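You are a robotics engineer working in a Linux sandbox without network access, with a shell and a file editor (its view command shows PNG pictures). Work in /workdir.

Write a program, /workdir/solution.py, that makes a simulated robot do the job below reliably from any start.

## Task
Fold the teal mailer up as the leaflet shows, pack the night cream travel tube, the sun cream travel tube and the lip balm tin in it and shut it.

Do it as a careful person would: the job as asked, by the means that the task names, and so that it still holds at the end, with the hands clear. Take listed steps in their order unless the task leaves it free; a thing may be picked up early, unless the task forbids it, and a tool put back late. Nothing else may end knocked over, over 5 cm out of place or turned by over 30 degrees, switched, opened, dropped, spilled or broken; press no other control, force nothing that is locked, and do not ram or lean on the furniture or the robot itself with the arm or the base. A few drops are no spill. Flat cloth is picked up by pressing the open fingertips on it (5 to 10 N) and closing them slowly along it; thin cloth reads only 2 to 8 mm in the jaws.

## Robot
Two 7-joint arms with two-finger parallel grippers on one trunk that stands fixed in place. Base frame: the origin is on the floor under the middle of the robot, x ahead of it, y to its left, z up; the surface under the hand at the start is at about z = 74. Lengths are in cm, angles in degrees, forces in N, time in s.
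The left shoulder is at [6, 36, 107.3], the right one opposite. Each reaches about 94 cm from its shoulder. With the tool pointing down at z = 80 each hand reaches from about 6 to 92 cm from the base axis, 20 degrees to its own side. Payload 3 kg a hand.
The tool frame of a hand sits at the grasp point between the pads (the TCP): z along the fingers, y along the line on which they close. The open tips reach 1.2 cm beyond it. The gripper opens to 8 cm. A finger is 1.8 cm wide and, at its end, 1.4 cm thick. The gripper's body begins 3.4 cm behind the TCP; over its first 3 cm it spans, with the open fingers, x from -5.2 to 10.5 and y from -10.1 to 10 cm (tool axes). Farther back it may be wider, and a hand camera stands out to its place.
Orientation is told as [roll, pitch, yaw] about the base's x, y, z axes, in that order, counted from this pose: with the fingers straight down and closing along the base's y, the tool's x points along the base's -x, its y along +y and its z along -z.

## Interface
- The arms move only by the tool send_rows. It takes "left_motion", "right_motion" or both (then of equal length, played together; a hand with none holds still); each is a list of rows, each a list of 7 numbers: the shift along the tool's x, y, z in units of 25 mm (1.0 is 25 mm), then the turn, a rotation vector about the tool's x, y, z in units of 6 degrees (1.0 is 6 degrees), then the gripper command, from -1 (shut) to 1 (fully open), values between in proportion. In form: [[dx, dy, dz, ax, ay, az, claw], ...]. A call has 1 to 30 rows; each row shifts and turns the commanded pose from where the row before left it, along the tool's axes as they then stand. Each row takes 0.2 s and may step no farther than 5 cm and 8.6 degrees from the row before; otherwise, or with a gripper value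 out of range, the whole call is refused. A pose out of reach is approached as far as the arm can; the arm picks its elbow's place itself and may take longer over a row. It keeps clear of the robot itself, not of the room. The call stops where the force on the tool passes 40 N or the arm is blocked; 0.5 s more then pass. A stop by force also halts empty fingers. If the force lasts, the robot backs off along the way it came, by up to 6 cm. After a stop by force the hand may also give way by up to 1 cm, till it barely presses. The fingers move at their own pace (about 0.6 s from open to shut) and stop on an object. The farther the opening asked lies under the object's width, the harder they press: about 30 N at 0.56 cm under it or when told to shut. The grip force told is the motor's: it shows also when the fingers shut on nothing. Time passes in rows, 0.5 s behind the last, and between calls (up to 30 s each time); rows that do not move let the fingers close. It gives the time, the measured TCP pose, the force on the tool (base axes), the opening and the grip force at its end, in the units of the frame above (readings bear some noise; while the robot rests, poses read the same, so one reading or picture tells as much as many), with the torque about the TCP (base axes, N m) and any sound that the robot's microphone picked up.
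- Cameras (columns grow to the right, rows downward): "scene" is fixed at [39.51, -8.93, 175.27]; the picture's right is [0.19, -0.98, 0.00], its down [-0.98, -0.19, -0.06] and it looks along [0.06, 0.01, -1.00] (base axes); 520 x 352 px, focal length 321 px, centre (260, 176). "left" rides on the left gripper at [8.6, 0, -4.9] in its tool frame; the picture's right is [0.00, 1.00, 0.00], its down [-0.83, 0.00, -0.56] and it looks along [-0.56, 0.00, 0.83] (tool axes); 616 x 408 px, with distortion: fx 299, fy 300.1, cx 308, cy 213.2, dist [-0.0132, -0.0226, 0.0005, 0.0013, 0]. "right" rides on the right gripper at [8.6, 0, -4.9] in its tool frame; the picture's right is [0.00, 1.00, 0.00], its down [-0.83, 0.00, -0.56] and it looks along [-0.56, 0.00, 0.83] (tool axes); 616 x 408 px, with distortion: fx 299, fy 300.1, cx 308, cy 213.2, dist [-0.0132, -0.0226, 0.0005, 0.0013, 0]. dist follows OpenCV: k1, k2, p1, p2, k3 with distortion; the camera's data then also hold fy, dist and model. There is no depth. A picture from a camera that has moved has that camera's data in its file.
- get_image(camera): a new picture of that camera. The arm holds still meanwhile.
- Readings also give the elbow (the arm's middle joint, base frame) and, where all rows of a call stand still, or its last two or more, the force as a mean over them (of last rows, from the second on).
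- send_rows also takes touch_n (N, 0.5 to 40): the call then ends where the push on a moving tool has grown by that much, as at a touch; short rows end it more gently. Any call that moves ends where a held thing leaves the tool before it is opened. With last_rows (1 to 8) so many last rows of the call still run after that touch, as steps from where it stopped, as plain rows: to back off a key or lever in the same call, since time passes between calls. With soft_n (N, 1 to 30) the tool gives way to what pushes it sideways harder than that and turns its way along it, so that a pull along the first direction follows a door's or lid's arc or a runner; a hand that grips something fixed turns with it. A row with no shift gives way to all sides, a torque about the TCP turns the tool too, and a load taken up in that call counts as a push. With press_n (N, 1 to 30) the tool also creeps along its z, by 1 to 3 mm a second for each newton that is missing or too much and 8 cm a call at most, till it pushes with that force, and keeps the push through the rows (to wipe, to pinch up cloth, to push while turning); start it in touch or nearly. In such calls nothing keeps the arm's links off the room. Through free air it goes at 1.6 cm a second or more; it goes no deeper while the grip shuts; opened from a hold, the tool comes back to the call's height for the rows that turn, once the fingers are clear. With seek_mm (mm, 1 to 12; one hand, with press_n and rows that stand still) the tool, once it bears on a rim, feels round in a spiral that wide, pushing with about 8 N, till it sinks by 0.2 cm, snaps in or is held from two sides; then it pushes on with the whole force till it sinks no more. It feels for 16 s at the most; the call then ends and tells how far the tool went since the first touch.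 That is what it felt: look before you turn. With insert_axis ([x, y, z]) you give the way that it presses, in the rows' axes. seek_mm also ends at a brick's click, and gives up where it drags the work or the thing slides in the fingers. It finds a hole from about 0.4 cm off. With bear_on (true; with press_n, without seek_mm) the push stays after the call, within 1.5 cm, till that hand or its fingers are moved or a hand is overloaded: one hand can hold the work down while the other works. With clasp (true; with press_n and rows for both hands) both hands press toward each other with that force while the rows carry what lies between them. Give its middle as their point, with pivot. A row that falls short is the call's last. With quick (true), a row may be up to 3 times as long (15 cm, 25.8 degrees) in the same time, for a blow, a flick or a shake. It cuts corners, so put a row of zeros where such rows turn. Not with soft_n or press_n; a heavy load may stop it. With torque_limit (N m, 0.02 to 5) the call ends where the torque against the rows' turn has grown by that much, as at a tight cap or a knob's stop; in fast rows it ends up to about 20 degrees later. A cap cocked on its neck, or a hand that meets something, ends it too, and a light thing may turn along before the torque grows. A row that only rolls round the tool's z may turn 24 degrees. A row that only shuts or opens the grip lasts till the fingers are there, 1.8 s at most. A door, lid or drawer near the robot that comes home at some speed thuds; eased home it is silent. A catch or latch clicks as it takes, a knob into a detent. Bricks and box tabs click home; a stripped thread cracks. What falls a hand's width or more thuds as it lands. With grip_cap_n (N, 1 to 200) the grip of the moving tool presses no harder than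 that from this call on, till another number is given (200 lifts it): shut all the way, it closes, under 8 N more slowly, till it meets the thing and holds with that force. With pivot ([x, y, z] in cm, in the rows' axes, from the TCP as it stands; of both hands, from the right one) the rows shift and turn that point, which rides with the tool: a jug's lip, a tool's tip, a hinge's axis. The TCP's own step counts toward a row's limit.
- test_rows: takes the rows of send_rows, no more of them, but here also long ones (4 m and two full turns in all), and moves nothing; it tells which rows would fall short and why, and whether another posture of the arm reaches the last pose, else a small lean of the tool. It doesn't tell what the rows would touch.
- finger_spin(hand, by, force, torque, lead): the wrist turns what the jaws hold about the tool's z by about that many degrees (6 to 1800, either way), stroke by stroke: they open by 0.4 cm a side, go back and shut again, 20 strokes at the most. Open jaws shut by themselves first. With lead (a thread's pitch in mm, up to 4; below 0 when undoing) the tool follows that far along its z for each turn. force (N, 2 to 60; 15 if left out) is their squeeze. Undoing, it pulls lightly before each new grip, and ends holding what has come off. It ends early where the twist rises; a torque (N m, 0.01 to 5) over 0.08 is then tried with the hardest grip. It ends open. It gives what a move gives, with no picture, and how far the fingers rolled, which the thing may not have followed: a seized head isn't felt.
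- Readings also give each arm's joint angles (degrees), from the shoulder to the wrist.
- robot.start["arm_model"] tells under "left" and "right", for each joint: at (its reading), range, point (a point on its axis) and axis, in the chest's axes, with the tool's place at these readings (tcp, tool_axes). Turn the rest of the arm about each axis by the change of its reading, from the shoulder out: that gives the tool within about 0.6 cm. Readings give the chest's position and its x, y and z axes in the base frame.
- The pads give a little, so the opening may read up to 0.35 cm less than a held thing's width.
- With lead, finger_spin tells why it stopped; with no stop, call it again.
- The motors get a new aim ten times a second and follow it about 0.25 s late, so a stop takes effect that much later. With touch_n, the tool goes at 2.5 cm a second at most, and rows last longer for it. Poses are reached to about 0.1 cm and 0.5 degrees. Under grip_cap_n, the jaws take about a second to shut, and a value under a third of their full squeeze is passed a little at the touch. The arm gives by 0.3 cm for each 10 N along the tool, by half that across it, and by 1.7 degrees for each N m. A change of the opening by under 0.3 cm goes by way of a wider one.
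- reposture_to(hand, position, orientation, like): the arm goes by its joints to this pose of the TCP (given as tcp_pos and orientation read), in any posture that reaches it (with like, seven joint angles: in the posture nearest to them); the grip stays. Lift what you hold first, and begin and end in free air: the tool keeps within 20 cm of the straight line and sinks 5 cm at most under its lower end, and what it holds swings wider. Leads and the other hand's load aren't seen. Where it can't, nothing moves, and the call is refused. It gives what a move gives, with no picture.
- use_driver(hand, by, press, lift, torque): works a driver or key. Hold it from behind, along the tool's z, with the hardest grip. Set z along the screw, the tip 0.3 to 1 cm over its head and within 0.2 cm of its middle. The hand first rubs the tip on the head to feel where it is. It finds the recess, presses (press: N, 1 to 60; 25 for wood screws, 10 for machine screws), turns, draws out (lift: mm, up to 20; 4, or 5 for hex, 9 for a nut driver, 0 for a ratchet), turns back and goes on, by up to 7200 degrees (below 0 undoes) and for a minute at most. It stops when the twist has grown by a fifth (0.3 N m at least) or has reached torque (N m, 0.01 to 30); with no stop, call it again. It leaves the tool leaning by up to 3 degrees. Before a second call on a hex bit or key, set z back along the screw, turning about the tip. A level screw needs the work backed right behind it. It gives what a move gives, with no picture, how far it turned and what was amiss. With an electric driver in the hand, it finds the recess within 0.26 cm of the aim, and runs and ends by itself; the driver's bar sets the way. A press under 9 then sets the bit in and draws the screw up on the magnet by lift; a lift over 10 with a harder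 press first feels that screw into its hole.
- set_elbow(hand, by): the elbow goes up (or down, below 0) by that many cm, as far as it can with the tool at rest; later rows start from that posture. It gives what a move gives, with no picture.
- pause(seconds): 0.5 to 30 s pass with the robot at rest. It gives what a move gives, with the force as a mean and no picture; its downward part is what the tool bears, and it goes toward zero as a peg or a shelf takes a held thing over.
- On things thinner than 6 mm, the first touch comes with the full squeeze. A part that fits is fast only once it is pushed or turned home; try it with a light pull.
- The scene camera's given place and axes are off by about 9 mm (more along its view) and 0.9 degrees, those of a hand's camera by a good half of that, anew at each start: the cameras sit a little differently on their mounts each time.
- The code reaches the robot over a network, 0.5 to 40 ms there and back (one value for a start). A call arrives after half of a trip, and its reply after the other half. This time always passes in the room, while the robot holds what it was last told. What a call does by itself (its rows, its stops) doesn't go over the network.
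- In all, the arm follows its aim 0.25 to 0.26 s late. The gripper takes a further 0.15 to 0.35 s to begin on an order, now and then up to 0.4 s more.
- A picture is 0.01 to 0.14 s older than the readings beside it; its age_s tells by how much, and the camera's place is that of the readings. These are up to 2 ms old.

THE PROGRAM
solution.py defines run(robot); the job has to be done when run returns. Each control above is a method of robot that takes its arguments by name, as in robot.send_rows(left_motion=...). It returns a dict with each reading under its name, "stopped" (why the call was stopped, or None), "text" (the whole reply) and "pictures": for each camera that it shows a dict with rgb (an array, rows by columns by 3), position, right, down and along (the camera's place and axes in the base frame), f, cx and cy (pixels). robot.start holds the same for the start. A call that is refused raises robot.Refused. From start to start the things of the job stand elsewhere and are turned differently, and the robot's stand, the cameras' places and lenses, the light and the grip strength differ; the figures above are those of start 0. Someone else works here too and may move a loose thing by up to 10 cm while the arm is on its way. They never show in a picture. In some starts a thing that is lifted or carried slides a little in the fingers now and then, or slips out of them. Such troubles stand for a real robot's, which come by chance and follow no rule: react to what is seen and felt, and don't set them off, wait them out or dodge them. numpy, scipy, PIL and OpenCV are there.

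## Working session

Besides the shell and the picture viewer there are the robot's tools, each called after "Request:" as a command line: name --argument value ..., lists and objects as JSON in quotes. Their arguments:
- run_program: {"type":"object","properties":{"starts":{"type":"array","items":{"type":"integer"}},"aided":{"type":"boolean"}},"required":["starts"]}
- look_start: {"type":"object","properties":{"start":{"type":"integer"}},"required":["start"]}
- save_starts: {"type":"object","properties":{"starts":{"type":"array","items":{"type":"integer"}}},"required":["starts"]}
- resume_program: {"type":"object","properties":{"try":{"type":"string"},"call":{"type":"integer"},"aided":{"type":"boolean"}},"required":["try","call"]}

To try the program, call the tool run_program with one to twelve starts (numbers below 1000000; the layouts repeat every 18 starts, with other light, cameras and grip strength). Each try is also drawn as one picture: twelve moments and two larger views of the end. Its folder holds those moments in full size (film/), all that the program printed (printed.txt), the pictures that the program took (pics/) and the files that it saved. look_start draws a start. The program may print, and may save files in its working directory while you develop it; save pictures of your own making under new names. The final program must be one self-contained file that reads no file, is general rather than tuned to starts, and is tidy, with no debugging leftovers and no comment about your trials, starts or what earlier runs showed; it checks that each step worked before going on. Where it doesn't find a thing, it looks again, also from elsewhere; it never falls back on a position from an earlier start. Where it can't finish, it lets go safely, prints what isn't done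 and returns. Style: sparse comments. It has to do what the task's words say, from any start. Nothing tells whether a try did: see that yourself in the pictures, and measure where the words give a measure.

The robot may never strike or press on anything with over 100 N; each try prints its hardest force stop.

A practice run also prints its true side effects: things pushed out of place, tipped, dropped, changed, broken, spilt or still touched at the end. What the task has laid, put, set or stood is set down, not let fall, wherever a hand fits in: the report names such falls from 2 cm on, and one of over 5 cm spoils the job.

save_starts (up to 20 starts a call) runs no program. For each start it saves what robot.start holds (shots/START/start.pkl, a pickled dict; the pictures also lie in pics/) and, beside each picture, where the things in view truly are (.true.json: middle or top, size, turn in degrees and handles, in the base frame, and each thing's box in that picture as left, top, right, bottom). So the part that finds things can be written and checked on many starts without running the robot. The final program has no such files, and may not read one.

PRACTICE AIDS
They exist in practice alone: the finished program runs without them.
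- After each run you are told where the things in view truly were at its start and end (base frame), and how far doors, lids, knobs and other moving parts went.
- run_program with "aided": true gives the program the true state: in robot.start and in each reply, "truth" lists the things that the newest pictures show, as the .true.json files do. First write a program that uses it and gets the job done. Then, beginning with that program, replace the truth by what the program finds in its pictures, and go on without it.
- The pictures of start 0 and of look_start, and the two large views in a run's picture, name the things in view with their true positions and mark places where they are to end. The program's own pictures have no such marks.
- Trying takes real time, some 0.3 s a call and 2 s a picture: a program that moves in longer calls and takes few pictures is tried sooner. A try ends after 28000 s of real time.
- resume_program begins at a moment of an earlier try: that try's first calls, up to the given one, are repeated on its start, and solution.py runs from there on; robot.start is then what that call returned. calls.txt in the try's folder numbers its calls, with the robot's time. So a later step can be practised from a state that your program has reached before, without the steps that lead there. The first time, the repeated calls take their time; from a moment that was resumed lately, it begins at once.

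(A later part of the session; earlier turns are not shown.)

Request:
run_program --starts '[0,5,3]' --aided true

```text
start 0: the program ran to its end; ended at 41 s after 25 calls; force stops 1, the hardest at 40 N; side effects: none; picture: runs/052_start0/film.png
truly, at the start (base frame, cm): teal mailer middle [52.9, 2.0, 74.1], turned -128.0 degrees; night cream travel tube middle [56.4, 23.9, 74.8], turned -63.0 degrees; teal mailer inside top [53.2, 1.7, 74.3], turned -128.0 degrees; sun cream travel tube middle [41.7, -33.9, 74.8], turned -112.0 degrees; lip balm tin middle [53.5, -37.7, 74.9], turned 155.0 degrees; teal mailer right lid wing middle [59.7, -16.4, 74.1], turned to 0.0 degrees (shut 90.0, open 0.0); teal mailer tuck flap middle [72.1, -13.3, 74.1], turned to -0.0 degrees (shut 90.0, open 0.0); teal mailer right back ear middle [52.3, -12.2, 74.1], turned to 0.0 degrees (shut 90.0, open 0.0); teal mailer left wall top middle [62.3, 13.9, 74.1], turned to 0.0 degrees (shut 90.0, open 0.0); teal mailer left outer wall middle [60.4, 11.4, 74.1], turned to -0.0 degrees (shut 90.0, open 0.0); teal mailer left inner wall middle [64.2, 16.2, 74.1], turned to 0.0 degrees (shut 90.0, open 0.0); teal mailer left front ear middle [53.5, 16.1, 74.1], turned to -0.0 degrees (shut 90.0, open 0.0); teal mailer lid middle [65.9, -8.4, 74.1], turned to -0.0 degrees (shut 90.0, open 0.0); teal mailer left back ear middle [66.5, 5.8, 74.1], turned to 0.0 degrees (shut 90.0, open 0.0); teal mailer front wall middle [46.3, 7.2, 74.1], turned to 0.0 degrees (shut 90.0, open 0.0); teal mailer right inner wall middle [41.6, -12.3, 74.1], turned to 0.0 degrees (shut 90.0, open 0.0)
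truly, at the end (base frame, cm): teal mailer middle [52.9, 2.0, 74.1], turned -128.0 degrees; night cream travel tube middle [56.4, 23.9, 74.8], turned -63.0 degrees; teal mailer inside top [53.2, 1.7, 74.3], turned -128.0 degrees; sun cream travel tube middle [41.7, -33.9, 74.8], turned -112.0 degrees; lip balm tin middle [53.5, -37.7, 74.9], turned 155.0 degrees; teal mailer left front ear middle [53.5, 16.1, 74.1], turned to -0.0 degrees (shut 90.0, open 0.0); teal mailer right lid wing middle [59.7, -16.4, 74.1], turned to 0.0 degrees (shut 90.0, open 0.0); teal mailer left inner wall middle [64.2, 16.2, 74.1], turned to 0.0 degrees (shut 90.0, open 0.0); teal mailer front wall middle [46.3, 7.2, 74.1], turned to 0.0 degrees (shut 90.0, open 0.0); teal mailer left wall top middle [62.3, 13.9, 74.1], turned to 0.0 degrees (shut 90.0, open 0.0); teal mailer right back ear middle [52.3, -12.2, 74.1], turned to 0.0 degrees (shut 90.0, open 0.0); teal mailer left outer wall middle [60.4, 11.4, 74.1], turned to -0.0 degrees (shut 90.0, open 0.0); teal mailer right inner wall middle [41.6, -12.3, 74.1], turned to 0.0 degrees (shut 90.0, open 0.0); teal mailer right wall top middle [43.5, -9.9, 74.1], turned to 0.0 degrees (shut 90.0, open 0.0); teal mailer right outer wall middle [45.4, -7.5, 74.1], turned to -0.0 degrees (shut 90.0, open 0.0); teal mailer tuck flap middle [72.1, -13.3, 74.1], turned to -0.0 degrees (shut 90.0, open 0.0)
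truly, parts that move: teal mailer right lid wing turns from 90 (shut) to 0 (open) degrees: 0 at the start, 0 to 0 on the way, 0 at the end; teal mailer tuck flap turns from 90 (shut) to 0 (open) degrees: -0 at the start, -0 to -0 on the way, -0 at the end; teal mailer right back ear turns from 90 (shut) to 0 (open) degrees: 0 at the start, 0 to 0 on the way, 0 at the end; teal mailer left wall top turns from 90 (shut) to 0 (open) degrees: 0 at the start, 0 to 0 on the way, 0 at the end; teal mailer left outer wall turns from 90 (shut) to 0 (open) degrees: -0 at the start, -0 to -0 on the way, -0 at the end; teal mailer left inner wall turns from 90 (shut) to 0 (open) degrees: 0 at the start, 0 to 0 on the way, 0 at the end; teal mailer left front ear turns from 90 (shut) to 0 (open) degrees: -0 at the start, -0 to -0 on the way, -0 at the end; teal mailer lid turns from 90 (shut) to 0 (open) degrees: -0 at the start, -0 to -0 on the way, -0 at the end
Stopped: stopped in row 7 (left hand): the force on the tool passed its limit at 40 N (the readings are from after the stop); the commanded pose is now the measured one. Not done: folding the mailer, packing the lip balm tin, packing the sun cream tube, packing the night cream tube, shutting the lid.

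start 5: the program ran to its end; ended at 540 s after 248 calls; force stops 4, the hardest at 40 N; side effects: none; picture: runs/052_start5/film.png
truly, at the start (base frame, cm): teal mailer middle [70.4, 3.2, 74.1], turned 89.0 degrees; night cream travel tube middle [55.3, 28.0, 74.8], turned -99.0 degrees; teal mailer inside top [70.0, 3.2, 74.3], turned 89.0 degrees; sun cream travel tube middle [64.5, -24.9, 74.8], turned -94.0 degrees; lip balm tin middle [58.6, -17.8, 74.9], turned 167.0 degrees; teal mailer right lid wing middle [53.8, 13.6, 74.1], turned to 0.0 degrees (shut 90.0, open 0.0); teal mailer right back ear middle [62.3, 14.8, 74.1], turned to 0.0 degrees (shut 90.0, open 0.0); teal mailer right inner wall middle [70.6, 21.4, 74.1], turned to 0.0 degrees (shut 90.0, open 0.0); teal mailer right wall top middle [70.6, 18.4, 74.1], turned to 0.0 degrees (shut 90.0, open 0.0); teal mailer right outer wall middle [70.5, 15.3, 74.1], turned to -0.0 degrees (shut 90.0, open 0.0); teal mailer left inner wall middle [70.2, -15.0, 74.1], turned to 0.0 degrees (shut 90.0, open 0.0); teal mailer lid middle [53.8, 3.4, 74.1], turned to -0.0 degrees (shut 90.0, open 0.0); teal mailer left wall top middle [70.3, -12.0, 74.1], turned to 0.0 degrees (shut 90.0, open 0.0); teal mailer tuck flap middle [45.9, 3.5, 74.1], turned to -0.0 degrees (shut 90.0, open 0.0); teal mailer back wall middle [62.0, 3.3, 74.1], turned to -0.0 degrees (shut 90.0, open 0.0); teal mailer left back ear middle [62.0, -8.2, 74.1], turned to 0.0 degrees (shut 90.0, open 0.0)
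truly, at the end (base frame, cm): teal mailer middle [75.5, 20.2, 74.2], turned 121.0 degrees; night cream travel tube middle [56.2, 37.0, 74.8], turned -87.0 degrees; sun cream travel tube middle [58.0, -37.0, 74.8], turned -91.0 degrees; lip balm tin middle [56.2, -46.1, 74.9], turned 167.0 degrees; teal mailer tuck flap middle [67.2, 15.2, 92.6], turned to 0.3 degrees (shut 90.0, open 0.0); teal mailer right lid wing middle [63.3, 24.7, 85.0], turned to 0.5 degrees (shut 90.0, open 0.0); teal mailer lid middle [68.6, 16.0, 84.9], turned to 1.3 degrees (shut 90.0, open 0.0); teal mailer left lid wing middle [73.9, 7.3, 85.0], turned to 0.2 degrees (shut 90.0, open 0.0); teal mailer right back ear middle [64.2, 26.7, 76.7], turned to -0.6 degrees (shut 90.0, open 0.0); teal mailer back wall middle [70.1, 16.9, 76.8], turned to 76.8 degrees (shut 90.0, open 0.0); teal mailer right outer wall middle [69.2, 30.5, 74.2], turned to 1.3 degrees (shut 90.0, open 0.0); teal mailer right wall top middle [67.7, 33.2, 74.3], turned to 0.7 degrees (shut 90.0, open 0.0); teal mailer right inner wall middle [66.1, 35.7, 74.4], turned to 0.4 degrees (shut 90.0, open 0.0); teal mailer left back ear middle [76.1, 7.1, 76.7], turned to -0.6 degrees (shut 90.0, open 0.0); teal mailer front wall middle [81.3, 23.7, 76.6], turned to 64.7 degrees (shut 90.0, open 0.0); teal mailer left outer wall middle [81.8, 9.8, 74.2], turned to 0.3 degrees (shut 90.0, open 0.0)
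truly, parts that move: teal mailer right lid wing turns from 90 (shut) to 0 (open) degrees: 0 at the start, 0 to 0.6 on the way, 0.5 at the end; teal mailer right back ear turns from 90 (shut) to 0 (open) degrees: 0 at the start, -0.6 to 0.9 on the way, -0.6 at the end; teal mailer right inner wall turns from 90 (shut) to 0 (open) degrees: 0 at the start, 0 to 1.1 on the way, 0.4 at the end; teal mailer right wall top turns from 90 (shut) to 0 (open) degrees: 0 at the start, 0 to 1.4 on the way, 0.7 at the end; teal mailer right outer wall turns from 90 (shut) to 0 (open) degrees: -0 at the start, -0.1 to 1.3 on the way, 1.3 at the end; teal mailer left inner wall turns from 90 (shut) to 0 (open) degrees: 0 at the start, -0.4 to 0 on the way, -0.4 at the end; teal mailer lid turns from 90 (shut) to 0 (open) degrees: -0 at the start, -0 to 7 on the way, 1.3 at the end; teal mailer left wall top turns from 90 (shut) to 0 (open) degrees: 0 at the start, -0.8 to 0 on the way, -0.3 at the end
Trouble with pushing the blank to the table edge: stopped in row 2 (left hand): the force on the tool passed its limit at 40 N (the readings are from after the stop); the commanded pose is now the measured one
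Trouble with pushing the blank to the table edge: stopped in row 5 (left hand): the force on the tool passed its limit at 40 N (the readings are from after the stop); the commanded pose is now the measured one
Trouble with pushing the blank to the table edge: stopped in row 6 (left hand): the force on the tool passed its limit at 40 N (the readings are from after the stop); the commanded pose is now the measured one
Trouble with the back wall: stopped in row 14 (left hand): the force on the tool passed its limit at 40 N (the readings are from after the stop); the commanded pose is now the measured one
Trouble with the back wall: a pose was out of reach
Trouble with moving the mailer: a pose was out of reach
Trouble with moving the mailer: a pose was out of reach
Trouble with moving the mailer: row 1 steps farther than a row can; nothing moved
Stopped: moving the mailer did not succeed. Not done: folding the mailer, packing the lip balm tin, packing the sun cream tube, packing the night cream tube, shutting the lid.

start 3: the program ran to its end; ended at 640 s after 305 calls; force stops 2, the hardest at 52 N; side effects: none; picture: runs/052_start3/film.png
truly, at the start (base frame, cm): teal mailer middle [56.0, -6.2, 74.1], turned -8.0 degrees; night cream travel tube middle [53.3, 35.4, 74.8], turned -70.0 degrees; teal mailer inside top [56.0, -5.8, 74.3], turned -8.0 degrees; sun cream travel tube middle [50.7, -24.9, 74.8], turned -126.0 degrees; lip balm tin middle [45.1, -36.6, 74.9], turned 125.0 degrees; teal mailer tuck flap middle [59.6, 18.1, 74.1], turned to -0.0 degrees (shut 90.0, open 0.0); teal mailer lid middle [58.4, 10.3, 74.1], turned to -0.0 degrees (shut 90.0, open 0.0); teal mailer left lid wing middle [48.3, 11.9, 74.1], turned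 to 0.0 degrees (shut 90.0, open 0.0); teal mailer right lid wing middle [68.5, 8.9, 74.1], turned to 0.0 degrees (shut 90.0, open 0.0); teal mailer left front ear middle [43.4, -12.7, 74.1], turned to -0.0 degrees (shut 90.0, open 0.0); teal mailer back wall middle [57.2, 2.2, 74.1], turned to -0.0 degrees (shut 90.0, open 0.0); teal mailer front wall middle [54.8, -14.4, 74.1], turned to 0.0 degrees (shut 90.0, open 0.0); teal mailer left back ear middle [45.8, 3.7, 74.1], turned to 0.0 degrees (shut 90.0, open 0.0); teal mailer right back ear middle [68.5, 0.3, 74.1], turned to 0.0 degrees (shut 90.0, open 0.0); teal mailer right front ear middle [66.1, -16.0, 74.1], turned to -0.0 degrees (shut 90.0, open 0.0); teal mailer left outer wall middle [44.0, -4.4, 74.1], turned to -0.0 degrees (shut 90.0, open 0.0)
truly, at the end (base frame, cm): teal mailer middle [55.2, 0.9, 74.1], turned -89.0 degrees; night cream travel tube middle [54.5, 37.1, 74.8], turned -88.0 degrees; teal mailer inside top [55.6, 0.9, 74.3], turned -89.0 degrees; sun cream travel tube middle [58.2, -37.1, 74.8], turned -91.0 degrees; lip balm tin middle [45.1, -36.6, 74.9], turned 125.0 degrees; teal mailer left lid wing middle [65.2, 11.3, 84.3], turned to 0.4 degrees (shut 90.0, open 0.0); teal mailer right lid wing middle [65.5, -9.1, 84.3], turned to 0.0 degrees (shut 90.0, open 0.0); teal mailer right inner wall middle [55.4, -16.9, 76.7], turned to 1.2 degrees (shut 90.0, open 0.0); teal mailer right wall top middle [55.4, -14.0, 75.7], turned to 3.8 degrees (shut 90.0, open 0.0); teal mailer left inner wall middle [54.9, 19.2, 74.2], turned to 0.0 degrees (shut 90.0, open 0.0); teal mailer right front ear middle [50.8, -9.0, 77.4], turned to 69.4 degrees (shut 90.0, open 0.0); teal mailer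 left front ear middle [50.6, 10.8, 77.4], turned to 69.4 degrees (shut 90.0, open 0.0); teal mailer left back ear middle [59.9, 11.4, 77.4], turned to 55.4 degrees (shut 90.0, open 0.0); teal mailer left wall top middle [55.0, 16.1, 74.2], turned to 0.0 degrees (shut 90.0, open 0.0); teal mailer right back ear middle [60.0, -9.0, 77.5], turned to 64.9 degrees (shut 90.0, open 0.0); teal mailer right outer wall middle [55.3, -11.1, 74.9], turned to 14.8 degrees (shut 90.0, open 0.0)
truly, parts that move: teal mailer tuck flap turns from 90 (shut) to 0 (open) degrees: -0 at the start, -0 to 1.2 on the way, 0.9 at the end; teal mailer lid turns from 90 (shut) to 0 (open) degrees: -0 at the start, -0.5 to 6.9 on the way, -0.2 at the end; teal mailer left lid wing turns from 90 (shut) to 0 (open) degrees: 0 at the start, 0 to 0.6 on the way, 0.4 at the end; teal mailer right lid wing turns from 90 (shut) to 0 (open) degrees: 0 at the start, 0 to 0 on the way, 0 at the end; teal mailer left front ear turns from 90 (shut) to 0 (open) degrees: -0 at the start, -0.5 to 150 on the way, 69.4 at the end; teal mailer back wall turns from 90 (shut) to 0 (open) degrees: -0 at the start, -0 to 121.4 on the way, 66.1 at the end; teal mailer front wall turns from 90 (shut) to 0 (open) degrees: 0 at the start, 0 to 134.5 on the way, 68.5 at the end; teal mailer left back ear turns from 90 (shut) to 0 (open) degrees: 0 at the start, 0 to 71.8 on the way, 55.4 at the end
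Trouble with the back wall: a pose was out of reach
Trouble with moving the mailer: stopped in row 1 (right hand): the force on the tool passed its limit at 40 N (the readings are from after the stop); the commanded pose is now the measured one
Trouble with the right side wall: stopped in row 14 (right hand): the force on the tool passed its limit at 52 N (the readings are from after the stop); the commanded pose is now the measured one
Stopped: the right side wall did not succeed. Not done: folding the mailer, packing the lip balm tin, packing the sun cream tube, packing the night cream tube, shutting the lid.
```

```bash
cd /workdir; dev/L 052 '*' '==|!!|GIVE|DONE|survey' 130
```

```text
## 052_start0 25 41.1 s send_rows
GIVE UP stopped in row 7 (left hand): FORCE at 40 N
## 052_start3 305 640.2 s get_image
survey z 74.00 vision 74.15 edge 35.625 0.0 0.9897959183673469
[18] survey [56.1 -6.1] -8.2 fit0.99 mis0.000 err[0.1 0.1] -0.2
== clearing the night cream tube away t=32
== clearing the sun cream tube away t=54
== the front wall t=74
== pushing the blank to the table edge t=74
== pushing the blank to the table edge t=100
== the back wall t=148
== moving the mailer t=148
!! trouble a pose was out of reach
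== the left ears t=219
== moving the mailer t=219
!! trouble stopped in row 1 (right hand): FORCE at 40 N (the readings are from after the stop); the commanded pose is now the me
== moving the mailer t=244
== the right ears t=315
== the right side wall t=357
== loosening the right side t=357
== the right side wall t=450
== loosening the right side t=450
== the right side wall t=544
== loosening the right side t=544
!! trouble stopped in row 14 (right hand): FORCE at 52 N (the readings are from after the stop); the commanded pose is now the m
GIVE UP the right side wall did not succeed
## 052_start5 247 539.9 s get_image
survey z 74.01 vision 74.03 edge 45.375 0.0 0.9769633507853404
[18] survey [70.3 3.3] 89.5 fit0.98 mis0.000 err[-0.1 0.1] 0.5
== clearing the night cream tube away t=33
== clearing the sun cream tube away t=54
== clearing the lip balm tin away t=74
== the front wall t=95
== pushing the blank to the table edge t=95
!! trouble stopped in row 2 (left hand): FORCE at 40 N (the readings are from after the stop); the commanded pose is now the mea
== pushing the blank to the table edge t=122
!! trouble stopped in row 5 (left hand): FORCE at 40 N (the readings are from after the stop); the commanded pose is now the mea
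== pushing the blank to the table edge t=153
== pushing the blank to the table edge t=185
== pushing the blank to the table edge t=212
!! trouble stopped in row 6 (left hand): FORCE at 40 N (the readings are from after the stop); the commanded pose is now the mea
== pushing the blank to the table edge t=241
== pushing the blank to the table edge t=271
== the back wall t=316
== moving the mailer t=316
!! trouble stopped in row 14 (left hand): FORCE at 40 N (the readings are from after the stop); the commanded pose is now the me
== the back wall t=355
!! trouble a pose was out of reach
== the left ears t=397
== moving the mailer t=397
!! trouble a pose was out of reach
== moving the mailer t=414
!! trouble a pose was out of reach
== moving the mailer t=466
!! trouble row 1 steps farther than a row can; nothing moved
GIVE UP moving the mailer did not succeed
```

```bash
cd /workdir && dev/L 052 3 . 250; tail -4 runs/052_start0/calls.txt; cat runs/052_start0/log.txt | cut -c1-200
```

```text
## 052_start3 305 640.2 s get_image
survey z 74.00 vision 74.15 edge 35.625 0.0 0.9897959183673469
[18] survey [56.1 -6.1] -8.2 fit0.99 mis0.000 err[0.1 0.1] -0.2
== clearing the night cream tube away t=32
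[20] night at [53.8 35.5] -160 like0.91 err[0.5 -0.] 0
[24] night gripped w2.89 fz0.5 inhand[-0.4 -0. 1.1] tilt98
[25] night parked w2.89 fz-0.2 inhand[-0.4 0. 1.] tilt98
[28] night at [55. 37.1] -178 like0.91 err[0.5 -0.1] 0
[31] look [56.1 -6.1] -8.2 fit1.00 mis0.002 err[0.1 0.1] -0.2
== clearing the sun cream tube away t=54
[33] sun c at [51.2 -25.4] 145 like0.88 err[0.7 -0.1] 1
[37] sun c gripped w2.91 fz-0.4 inhand[-0.1 0. 1.1] tilt98
[38] sun c parked w2.91 fz0.2 inhand[-0.2 0. 1.2] tilt97
[41] sun c at [58.8 -37.2] 179 like0.88 err[0.6 -0.1] -0
[44] look [56.1 -6.1] -8.2 fit1.00 mis0.003 err[0.1 0.1] -0.2
== the front wall t=74
== pushing the blank to the table edge t=74
 push to [51.8 -2.72 74.] -68.20599903375901 {'left': (-7.7, 24.4, 180, 180), 'right': (14.2, -8.4, 0, 0)}
[59] look [52.3 -2.5] -68.1 fit1.00 mis0.002 err[0.2 0.] -0.1
== pushing the blank to the table edge t=100
 push to [44.23 0. 74.] -90.0 {'left': (-10.9, 20.5, 111, 111), 'right': (14.2, -8.4, 0, 0)}
[72] look [44.1 0.3] -88.1 fit1.00 mis0.003 err[0.1 0.1] -0.1
[75] under l:[-0.1 0.5 0.8] f[-3.1 -4.9 15.2] w8.0 r:[-0. -11. -2.3] f[0.1 1. 0.9] w4.0 M[44.0, 0.2, 74.1],-88.0,0 
[76] front over l:[-0.1 0.7 0.8] f[-0.1 0.1 16.] w8.0 r:[-0.1 -3.1 2.9] f[0.3 -1.4 4.9] w4.0 M[44.1, 0.1, 74.1],-88.0,0 F=134
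[81] look [44.2 0.2] -87.8 fit1.00 mis0.003 err[0.1 0.] 0.2 F=69/nan
== the back wall t=148
== moving the mailer t=148
[86] dragged r:[-0. -5.9 2.9] f[-0.6 1.5 6.3] w0.2 M[53.2, 8.2, 74.2],140.0,0 F=90
 (89) ARMS gap 0.7 blk l5
[93] look [53.5 8.8] 139.2 fit0.99 mis0.002 err[0.1 0.1] 0.2 F=60/59
[96] under l:[14. -1.5 0.7] f[-0.1 1.1 13.1] w3.5 r:[4.5 26.6 -2.6] f[0.3 0.8 0.1] w0.0 M[53.4, 8.7, 74.2],139.0,0 F=59
 (97) ARMS gap 1.6 l6 body
 (98) right SHORT(row 4: the arm would meet the other arm; short by 0.6 cm and 2.0 degrees) | ARMS gap -0.5 l6 l5
!! trouble a pose was out of reach
[98] trouble l:[14. -1.5 0.7] f[0.6 1.1 13.7] w3.5 r:[4.5 -0.4 9.7] f[0.7 1. 0.8] w0.0 M[53.4, 8.7, 74.2],139.0,0 F=59 B=121 L=6
 (99) ARMS gap -0.5 l6 l5
 (100) ARMS gap -0.6 l6 l5
 (101) ARMS gap 0.4 l6 l5
 (102) ARMS gap -0.2 body l5
 (103) ARMS gap -0.1 body l5
 (104) ARMS gap -0.2 body l5
 (106) ARMS gap 2.0 l5 l5
[110] look [59.3 13.1] 129.0 fit0.93 mis0.005 err[0.2 0.1] 0.0 B=64/nan F=60/59 L=4/1
== the left ears t=219
== moving the mailer t=219
 (113) stopped in row 1 (right hand): FORCE at 40 N
!! trouble stopped in row 1 (right hand): FORCE at 40 N (the readings are from after the stop); the commanded pose is now the me
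[113] trouble l:[23.4 -1.9 28.7] f[-0.3 -0.9 -0.1] w8.0 r:[0.1 -5.6 3.2] f[1.3 0.5 0.] w0.3 M[59.1, 13.2, 74.2],129.0,0 F=90 B=62
[120] look [58.9 13.] 129.4 fit0.95 mis0.004 err[0.1 0.1] 0.4 B=61/62 F=69/68 L=2/-0
== moving the mailer t=244
[125] dragged r:[0. -5.5 3.1] f[0.2 -1.4 6.4] w0.3 M[54.2, 0.0, 74.1],-90.0,0 F=90 B=60
[132] look [54.5 0.1] -90.0 fit0.99 mis0.004 err[0.2 0.1] 0.0 B=59/nan F=69/nan L=1/nan
[136] hold r:[5. -5.6 3.2] f[-1.3 -2.4 11.] w0.3 M[54.5, 0.0, 74.2],-90.0,0 F=90 B=60
[138] back ear l:[-8. 2.4 8.9] f[-1. -0.5 0.5] w4.0 M[54.5, 0.0, 74.2],-90.0,0 F=90 B=59 lbe=67
[140] front ear l:[-11.8 -2.3 10.] f[-0.3 0.8 -0.3] w0.0 M[54.5, 0.0, 74.2],-90.0,0 F=90 B=59 lfe=76 lbe=67
[148] look [54.5 -0.] -89.9 fit0.99 mis0.004 err[0.2 -0.] 0.1 lbe=75/67 lfe=76/76 F=69/nan B=59/nan
== the right ears t=315
[152] hold l:[-5. -5.7 3.2] f[1.6 -0.8 8.5] w0.3 M[54.4, 0.1, 74.2],-90.0,0 F=90 B=59 lfe=76 lbe=67
[154] back ear r:[8. 2.5 9.] f[-0.4 -0.5 0.] w4.0 M[54.5, 0.2, 74.2],-90.0,0 F=90 B=58 lfe=76 lbe=67 rbe=67
[156] front ear r:[11.7 -2.4 10.] f[0.6 0.4 -0.3] w0.0 M[54.5, 0.2, 74.1],-90.0,0 F=90 B=58 lfe=76 rfe=76 lbe=67 rbe=67
[164] look [54.4 0.2] -89.9 fit0.99 mis0.004 err[0.1 0.1] 0.1 rbe=72/67 rfe=76/76 F=69/nan B=57/nan
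== the right side wall t=357
== loosening the right side t=357
[168] hold l:[-5. -5.6 3.3] f[-0.1 0. 10.4] w0.3 M[54.4, 0.2, 74.1],-90.0,0 F=90 B=59 lfe=76 rfe=76 lbe=67 rbe=67
[174] lifted l:[-5. -5.4 3.3] f[-0.7 2.1 7.1] w0.3 r:[10.8 -1.5 10.2] f[1.6 -0.2 0.3] w0.0 M[54.8, 0.2, 74.2],-89.0,0 F=89 lfe=76 rfe=89 lbe=67 rbe=84 ro=81 rt=10 ri=6
[182] look [54.6 0.2] -89.6 fit0.98 mis0.004 err[0.1 0.] 0.4 ro=38/35 F=69/nan B=58/nan
[186] hold r:[-0. -5.6 3.1] f[1.2 0.1 10.5] w0.3 M[54.6, 0.3, 74.1],-90.0,0 F=90 B=59 lfe=76 rfe=83 lbe=67 rbe=67 ro=30 rt=4
[189] touch l:[-8.5 3.2 6.6] f[-0.8 0.3 5.1] w6.8 M[54.7, 0.3, 74.1],-90.0,0 F=90 B=58 lfe=76 rfe=83 lbe=66 ro=30
[194] braced l:[-8.5 0.1 6.1] f[-1.5 2.5 16.4] w6.8 r:[-0. -5.6 3.1] f[0.4 -0.7 10.7] w0.3 M[54.6, 0.3, 74.1],-90.0,0 F=90 B=87 lfe=73 rfe=76 lbe=66 rbe=65
[199] raised l:[-8.4 0.1 6.1] f[-1.2 0.7 16.7] w6.8 r:[10.8 -1.5 9.9] f[-0.3 -0.3 -0.1] w0.0 M[54.6, 0.3, 74.1],-90.0,0 lfe=74 rfe=76 lbe=67 rbe=65 ro=12 rt=4
[200] rolled l:[-8.4 0.1 6.1] f[-1.3 0. 16.2] w6.8 r:[7.9 -1.5 1.6] f[0.3 0.1 -0.1] w4.0 M[54.6, 0.3, 74.1],-90.0,0 F=90 lfe=74 rfe=81 lbe=67 rbe=65 ro=13 rt=4
[202] pinched l:[-8.4 0.1 6.] f[-1.2 1.3 16.7] w6.8 r:[8.9 -1.4 1.6] f[-3.4 -0.8 0.7] w0.2 M[54.6, 0.3, 74.1],-90.0,0 F=90 lfe=75 rfe=89 lbe=67 rbe=66 ro=14 rt=4
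[204] seated l:[-8.4 0.2 6.] f[0.3 3. 14.9] w6.7 r:[9.1 -1.3 0.5] f[2.4 0.5 13.2] w2.0 M[54.6, 0.3, 74.1],-90.0,0 F=92 lfe=74 rfe=78 lbe=68 rbe=66 ro=5 rt=4
[211] look [54.7 0.4] -89.4 fit0.98 mis0.004 err[0.1 0.1] 0.6 F=69/nan B=65/nan rbe=71/66 rfe=77/76 ro=25/17 rt=-6/4 ri=-5/1 lbe=74/66 lfe=76/74
== the right side wall t=450
== loosening the right side t=450
[215] hold l:[-4.9 -5.3 2.9] f[-0.3 -2.1 11.5] w0.3 M[55.0, 0.4, 74.2],-89.0,0 F=90 B=63 lfe=74 rfe=76 lbe=66 ro=12
[221] lifted l:[-5.1 -5.4 2.9] f[1.4 2.3 9.4] w0.3 r:[10.6 -1.4 9.9] f[1. 0.7 -0.7] w0.0 M[55.1, 0.5, 74.2],-89.0,0 F=89 lfe=74 rfe=89 lbe=66 rbe=86 ro=83 rt=9 ri=6
[229] look [54.8 0.5] -89.1 fit0.96 mis0.004 err[0.1 0.] -0.1 ro=44/36 F=69/nan B=59/nan
[233] hold r:[-0.2 -5.5 3.1] f[0.5 -1.5 12.] w0.2 M[55.0, 0.7, 74.1],-89.0,0 F=90 B=60 lfe=74 rfe=83 lbe=66 rbe=67 ro=31 rt=4
[236] touch l:[-8.6 3.3 6.5] f[-1.2 0. 5.7] w6.8 M[55.0, 0.7, 74.1],-89.0,0 F=90 B=59 lfe=74 rfe=83 lbe=66 ro=31
[241] braced l:[-8.5 0.2 6.1] f[-0.4 4.2 15.9] w6.7 r:[-0.2 -5.5 3.] f[0.3 -1.2 10.7] w0.2 M[54.9, 0.7, 74.1],-89.0,0 F=90 B=90 lfe=72 rfe=76 lbe=69 rbe=64
[246] raised l:[-8.5 0.1 6.] f[0.8 2. 16.9] w6.8 r:[10.6 -1.3 10.] f[-0.2 0.2 0.3] w0.0 M[54.9, 0.7, 74.2],-89.0,0 lfe=72 rfe=76 lbe=70 rbe=64 ro=6 rt=4
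[247] rolled l:[-8.5 0.1 6.] f[-0.9 2. 17.2] w6.8 r:[7.9 -1.5 1.8] f[-0.3 -0.5 1.] w4.0 M[54.9, 0.7, 74.1],-89.0,0 F=90 lfe=72 rfe=80 lbe=70 rbe=65 ro=7 rt=4
[249] pinched l:[-8.5 0.1 6.] f[-1.4 1.7 16.] w6.8 r:[8.9 -1.4 1.7] f[-2.4 0.2 1.] w0.2 M[54.9, 0.7, 74.1],-89.0,0 F=90 lfe=72 rfe=89 lbe=70 rbe=65 ro=7 rt=4
[251] seated l:[-8.5 0.2 6.] f[0.3 4.5 15.] w6.7 r:[8.9 -1.2 0.5] f[0.4 -1.2 11.4] w1.9 M[54.9, 0.7, 74.1],-89.0,0 F=92 lfe=72 rfe=79 lbe=70 rbe=65 ro=5 rt=4
[258] look [55. 0.8] -88.6 fit0.98 mis0.004 err[0.1 0.1] 0.4 F=70/nan B=65/nan rbe=71/65 rfe=78/76 ro=28/16 rt=-10/4 ri=-8/1 lbe=75/67 lfe=76/72
== the right side wall t=544
== loosening the right side t=544
[262] hold l:[-5.1 -5.5 3.] f[0.8 1.9 7.4] w0.3 M[55.2, 0.9, 74.2],-89.0,0 F=89 B=63 lfe=72 rfe=76 lbe=67 ro=15
[268] lifted l:[-5.2 -5.3 2.9] f[0.7 2.5 9.] w0.3 r:[10.5 -1.4 10.2] f[0.9 -0.1 -0.3] w0.0 M[55.4, 0.9, 74.2],-89.0,0 F=89 lfe=72 rfe=89 lbe=67 rbe=86 ro=83 rt=8 ri=5
[275] look [55.1 0.9] -88.7 fit0.94 mis0.005 err[0.1 0.] 0.3 ro=49/37 F=69/nan B=59/nan
[279] hold r:[-0.1 -5.5 3.] f[1.6 -0.3 11.2] w0.3 M[55.4, 0.9, 74.1],-89.0,0 F=89 B=59 lfe=72 rfe=83 lbe=67 rbe=67 ro=32 rt=4
[282] touch l:[-8.3 3.4 6.6] f[-1. 0.1 6.] w6.8 M[55.3, 0.9, 74.1],-89.0,0 F=89 B=58 lfe=72 rfe=83 lbe=66 ro=32
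[287] braced l:[-8.5 0.1 6.] f[-1.7 3.2 15.] w6.8 r:[-0.1 -5.5 3.] f[1.7 -1.3 13.7] w0.3 M[55.3, 0.9, 74.1],-89.0,0 F=89 B=89 lfe=70 rfe=76 lbe=66 rbe=65
[292] raised l:[-8.4 0.1 6.] f[-0.2 0.6 14.7] w6.8 r:[10.6 -1.5 10.1] f[1.1 1.4 -1.2] w0.0 M[55.3, 0.9, 74.1],-89.0,0 lfe=71 rfe=76 lbe=67 rbe=65 ro=7 rt=4
 (293) stopped in row 14 (right hand): FORCE at 52 N
!! trouble stopped in row 14 (right hand): FORCE at 52 N (the readings are from after the stop); the commanded pose is now the m
[293] trouble l:[-8.5 0.3 6.2] f[0. 0.6 5.] w6.8 r:[7.6 -1. 4.6] f[-0.7 2. 1.3] w4.0 M[55.2, 0.9, 74.1],-89.0,0 F=91 lfe=69 rfe=79 lbe=65 rbe=65 ro=12 rt=4
[305] look [55.3 1.] -89.2 fit0.96 mis0.004 err[0.1 0.1] -0.2 F=69/nan B=65/nan rbe=71/65 rfe=78/69 ro=27/15 rt=-12/4 ri=-9/1 lbe=73/55 lfe=76/69
GIVE UP the right side wall did not succeed
22 37.1 s send_rows
23 38.3 s send_rows
24 40.4 s send_rows
25 41.1 s send_rows
  (17) stopped in row 7 (left hand): the force on the tool passed its limit at 40 N (the readings are from after the stop); the commanded pose is now the measured one
GIVE UP stopped in row 7 (left hand): the force on the tool passed its limit at 40 N (the readings are from after the stop); the commanded pose is now the measured one
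```

```bash
cd /workdir && dev/L 052 5 . 230 | sed -n '22,75p'
```

```text
== the front wall t=95
== pushing the blank to the table edge t=95
 push to [67.52 -1.44 74.01] 29.500075576207678 {'left': (18.3, 5.17, 87, 87), 'right': (-18.3, -5.17, 267, 267)}
 (61) stopped in row 2 (left hand): FORCE at 40 N
!! trouble stopped in row 2 (left hand): FORCE at 40 N (the readings are from after the stop); the commanded pose is now the mea
[61] trouble l:[18.3 6.2 0.] f[0.5 -0.2 0.1] w0.2 r:[-18.4 -6.1 0.1] f[0.1 0.2 -0.6] w0.0 M[70.3, 3.2, 74.2],89.0,0 
[72] look [70.2 3.3] 89.0 fit1.00 mis0.003 err[-0.1 0.1] 0.0
== pushing the blank to the table edge t=122
 push to [67.33 -1.45 74.01] 29.01981448865115 {'left': (18.3, 5.17, 87, 87), 'right': (-18.3, -5.17, 267, 267)}
 (78) stopped in row 5 (left hand): FORCE at 40 N
!! trouble stopped in row 5 (left hand): FORCE at 40 N (the readings are from after the stop); the commanded pose is now the mea
[78] trouble l:[18. 2. -0.] f[0.6 0.4 -0.1] w0.0 r:[-20.3 -1.7 0.1] f[-0.3 -0.1 0.5] w0.0 M[69.9, 2.2, 74.2],75.0,0 
[89] look [69.8 2.2] 75.5 fit1.00 mis0.003 err[-0.1 0.] 0.5
== pushing the blank to the table edge t=153
 push to [65.94 -1.68 74.01] 15.493907305124196 {'left': (4.5, 27, 90, 90), 'right': (-18.3, -5.17, 267, 267)}
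[105] look [68.2 -1.1] 15.4 fit0.99 mis0.021 err[-0.1 0.] 0.4
== pushing the blank to the table edge t=185
 push to [63.99 -0.57 74.01] -29.60128675669992 {'left': (4.5, 27, 90, 90), 'right': (-7, -11.1, 270, 270)}
[119] look [63.3 -3.1] -6.8 fit0.88 mis0.003 err[0.1 0.1] 0.2
== pushing the blank to the table edge t=212
 push to [58.9 0.19 74.01] -66.7953748585316 {'left': (-7.7, 24.4, 180, 180), 'right': (14.2, -8.4, 0, 0)}
 (125) stopped in row 6 (left hand): FORCE at 40 N
!! trouble stopped in row 6 (left hand): FORCE at 40 N (the readings are from after the stop); the commanded pose is now the mea
[125] trouble l:[-3.2 25.9 0.] f[-0.3 -0.4 0.3] w1.4 r:[11. -11.8 0.1] f[0.5 -0.4 -0.1] w0.0 M[61.7, -2.9, 74.2],-23.0,0 
[136] look [61.6 -2.8] -22.9 fit0.99 mis0.002 err[-0.1 0.1] 0.1
== pushing the blank to the table edge t=241
 push to [58.3 1.56 74.01] -82.86615608384537 {'left': (-12.75, 17.8, 180, 180), 'right': (14.2, -8.4, 0, 0)}
[152] look [57.2 1.7] -83.1 fit0.99 mis0.003 err[-0.1 0.] -0.1
== pushing the blank to the table edge t=271
 push to [53.98 0. 74.01] -90.0 {'left': (-14.2, -8.4, 180, 180), 'right': (18.3, 5.17, 87, 87)}
[162] look [54.1 -0.1] -91.0 fit1.00 mis0.003 err[-0.1 0.1] 0.0
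[165] under l:[0.1 0.8 0.7] f[-1.8 -4.1 17.1] w8.0 r:[-0.2 -11. -2.2] f[0.6 -1.1 -0.2] w4.0 M[54.3, -0.2, 74.1],-91.0,0 
[166] front over l:[0.1 1. 0.7] f[0.2 1.3 15.4] w8.0 r:[-0.2 -3.1 3.] f[0.2 -0.8 4.9] w4.0 M[54.5, -0.2, 74.1],-91.0,0 F=130
[172] look [54.4 -0.2] -91.0 fit1.00 mis0.003 err[-0.1 0.] 0.0 F=66/66
== the back wall t=316
== moving the mailer t=316
[177] dragged r:[0.1 -5.6 2.9] f[1.4 0.9 4.2] w0.3 M[62.8, 8.0, 74.2],140.0,0 F=89
 (178) right SHORT(row 3: the arm is stretched; short by 0.3 cm and 4.0 degrees)
 (180) right SHORT(row 3: the arm is stretched; short by 0.9 cm and 0.0 degrees)
[183] look [62.6 7.9] 139.9 fit0.98 mis0.003 err[-0.1 0.] -0.1 F=67/66
 (184) stopped in row 14 (left hand): FORCE at 40 N
!! trouble stopped in row 14 (left hand): FORCE at 40 N (the readings are from after the stop); the commanded pose is now the me
[184] trouble l:[14.2 -1.5 0.8] f[1.4 -0.6 1.9] w3.5 r:[-12.5 26.5 28.5] f[0.7 -0.3 0.] w8.0 M[62.7, 7.9, 74.2],140.0,0 F=66
[191] look [62.6 7.9] 140.0 fit0.99 mis0.003 err[-0.1 0.] -0.0 B=-0/-0 F=67/66 L=-0/0
== the back wall t=355
[194] under l:[14. -1.7 0.7] f[2.5 0.7 12.8] w3.5 r:[4.5 26.6 -2.6] f[1.4 0.1 -0.5] w0.0 M[62.7, 7.9, 74.2],140.0,0 F=66
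 (195) ARMS gap 1.7 l6 body
 (196) right SHORT(row 7: joint 6 at its end; short by 0.6 cm and 2.0 degrees) | ARMS gap 1.7 l5 l6
[196] back over l:[14. -1.7 0.7] f[1.6 1.9 12.5] w3.5 r:[4.5 -2.2 8.1] f[-0.6 1. 1.9] w0.0 M[62.8, 7.9, 74.2],140.0,0 F=66 B=133 L=6
 (197) right SHORT(row 1: joint 6 at its end; short by 1.2 cm and 1.0 degrees) | ARMS gap 1.6 blk body
!! trouble a pose was out of reach
[197] trouble l:[14. -1.7 0.7] f[1.7 0.2 12.1] w3.5 r:[4.5 -2.4 7.8] f[0.3 1.7 0.] w0.0 M[62.8, 7.9, 74.2],140.0,0 F=66 B=134 L=6
 (198) ARMS gap 1.6 blk body
 (199) ARMS gap 1.6 blk body
```

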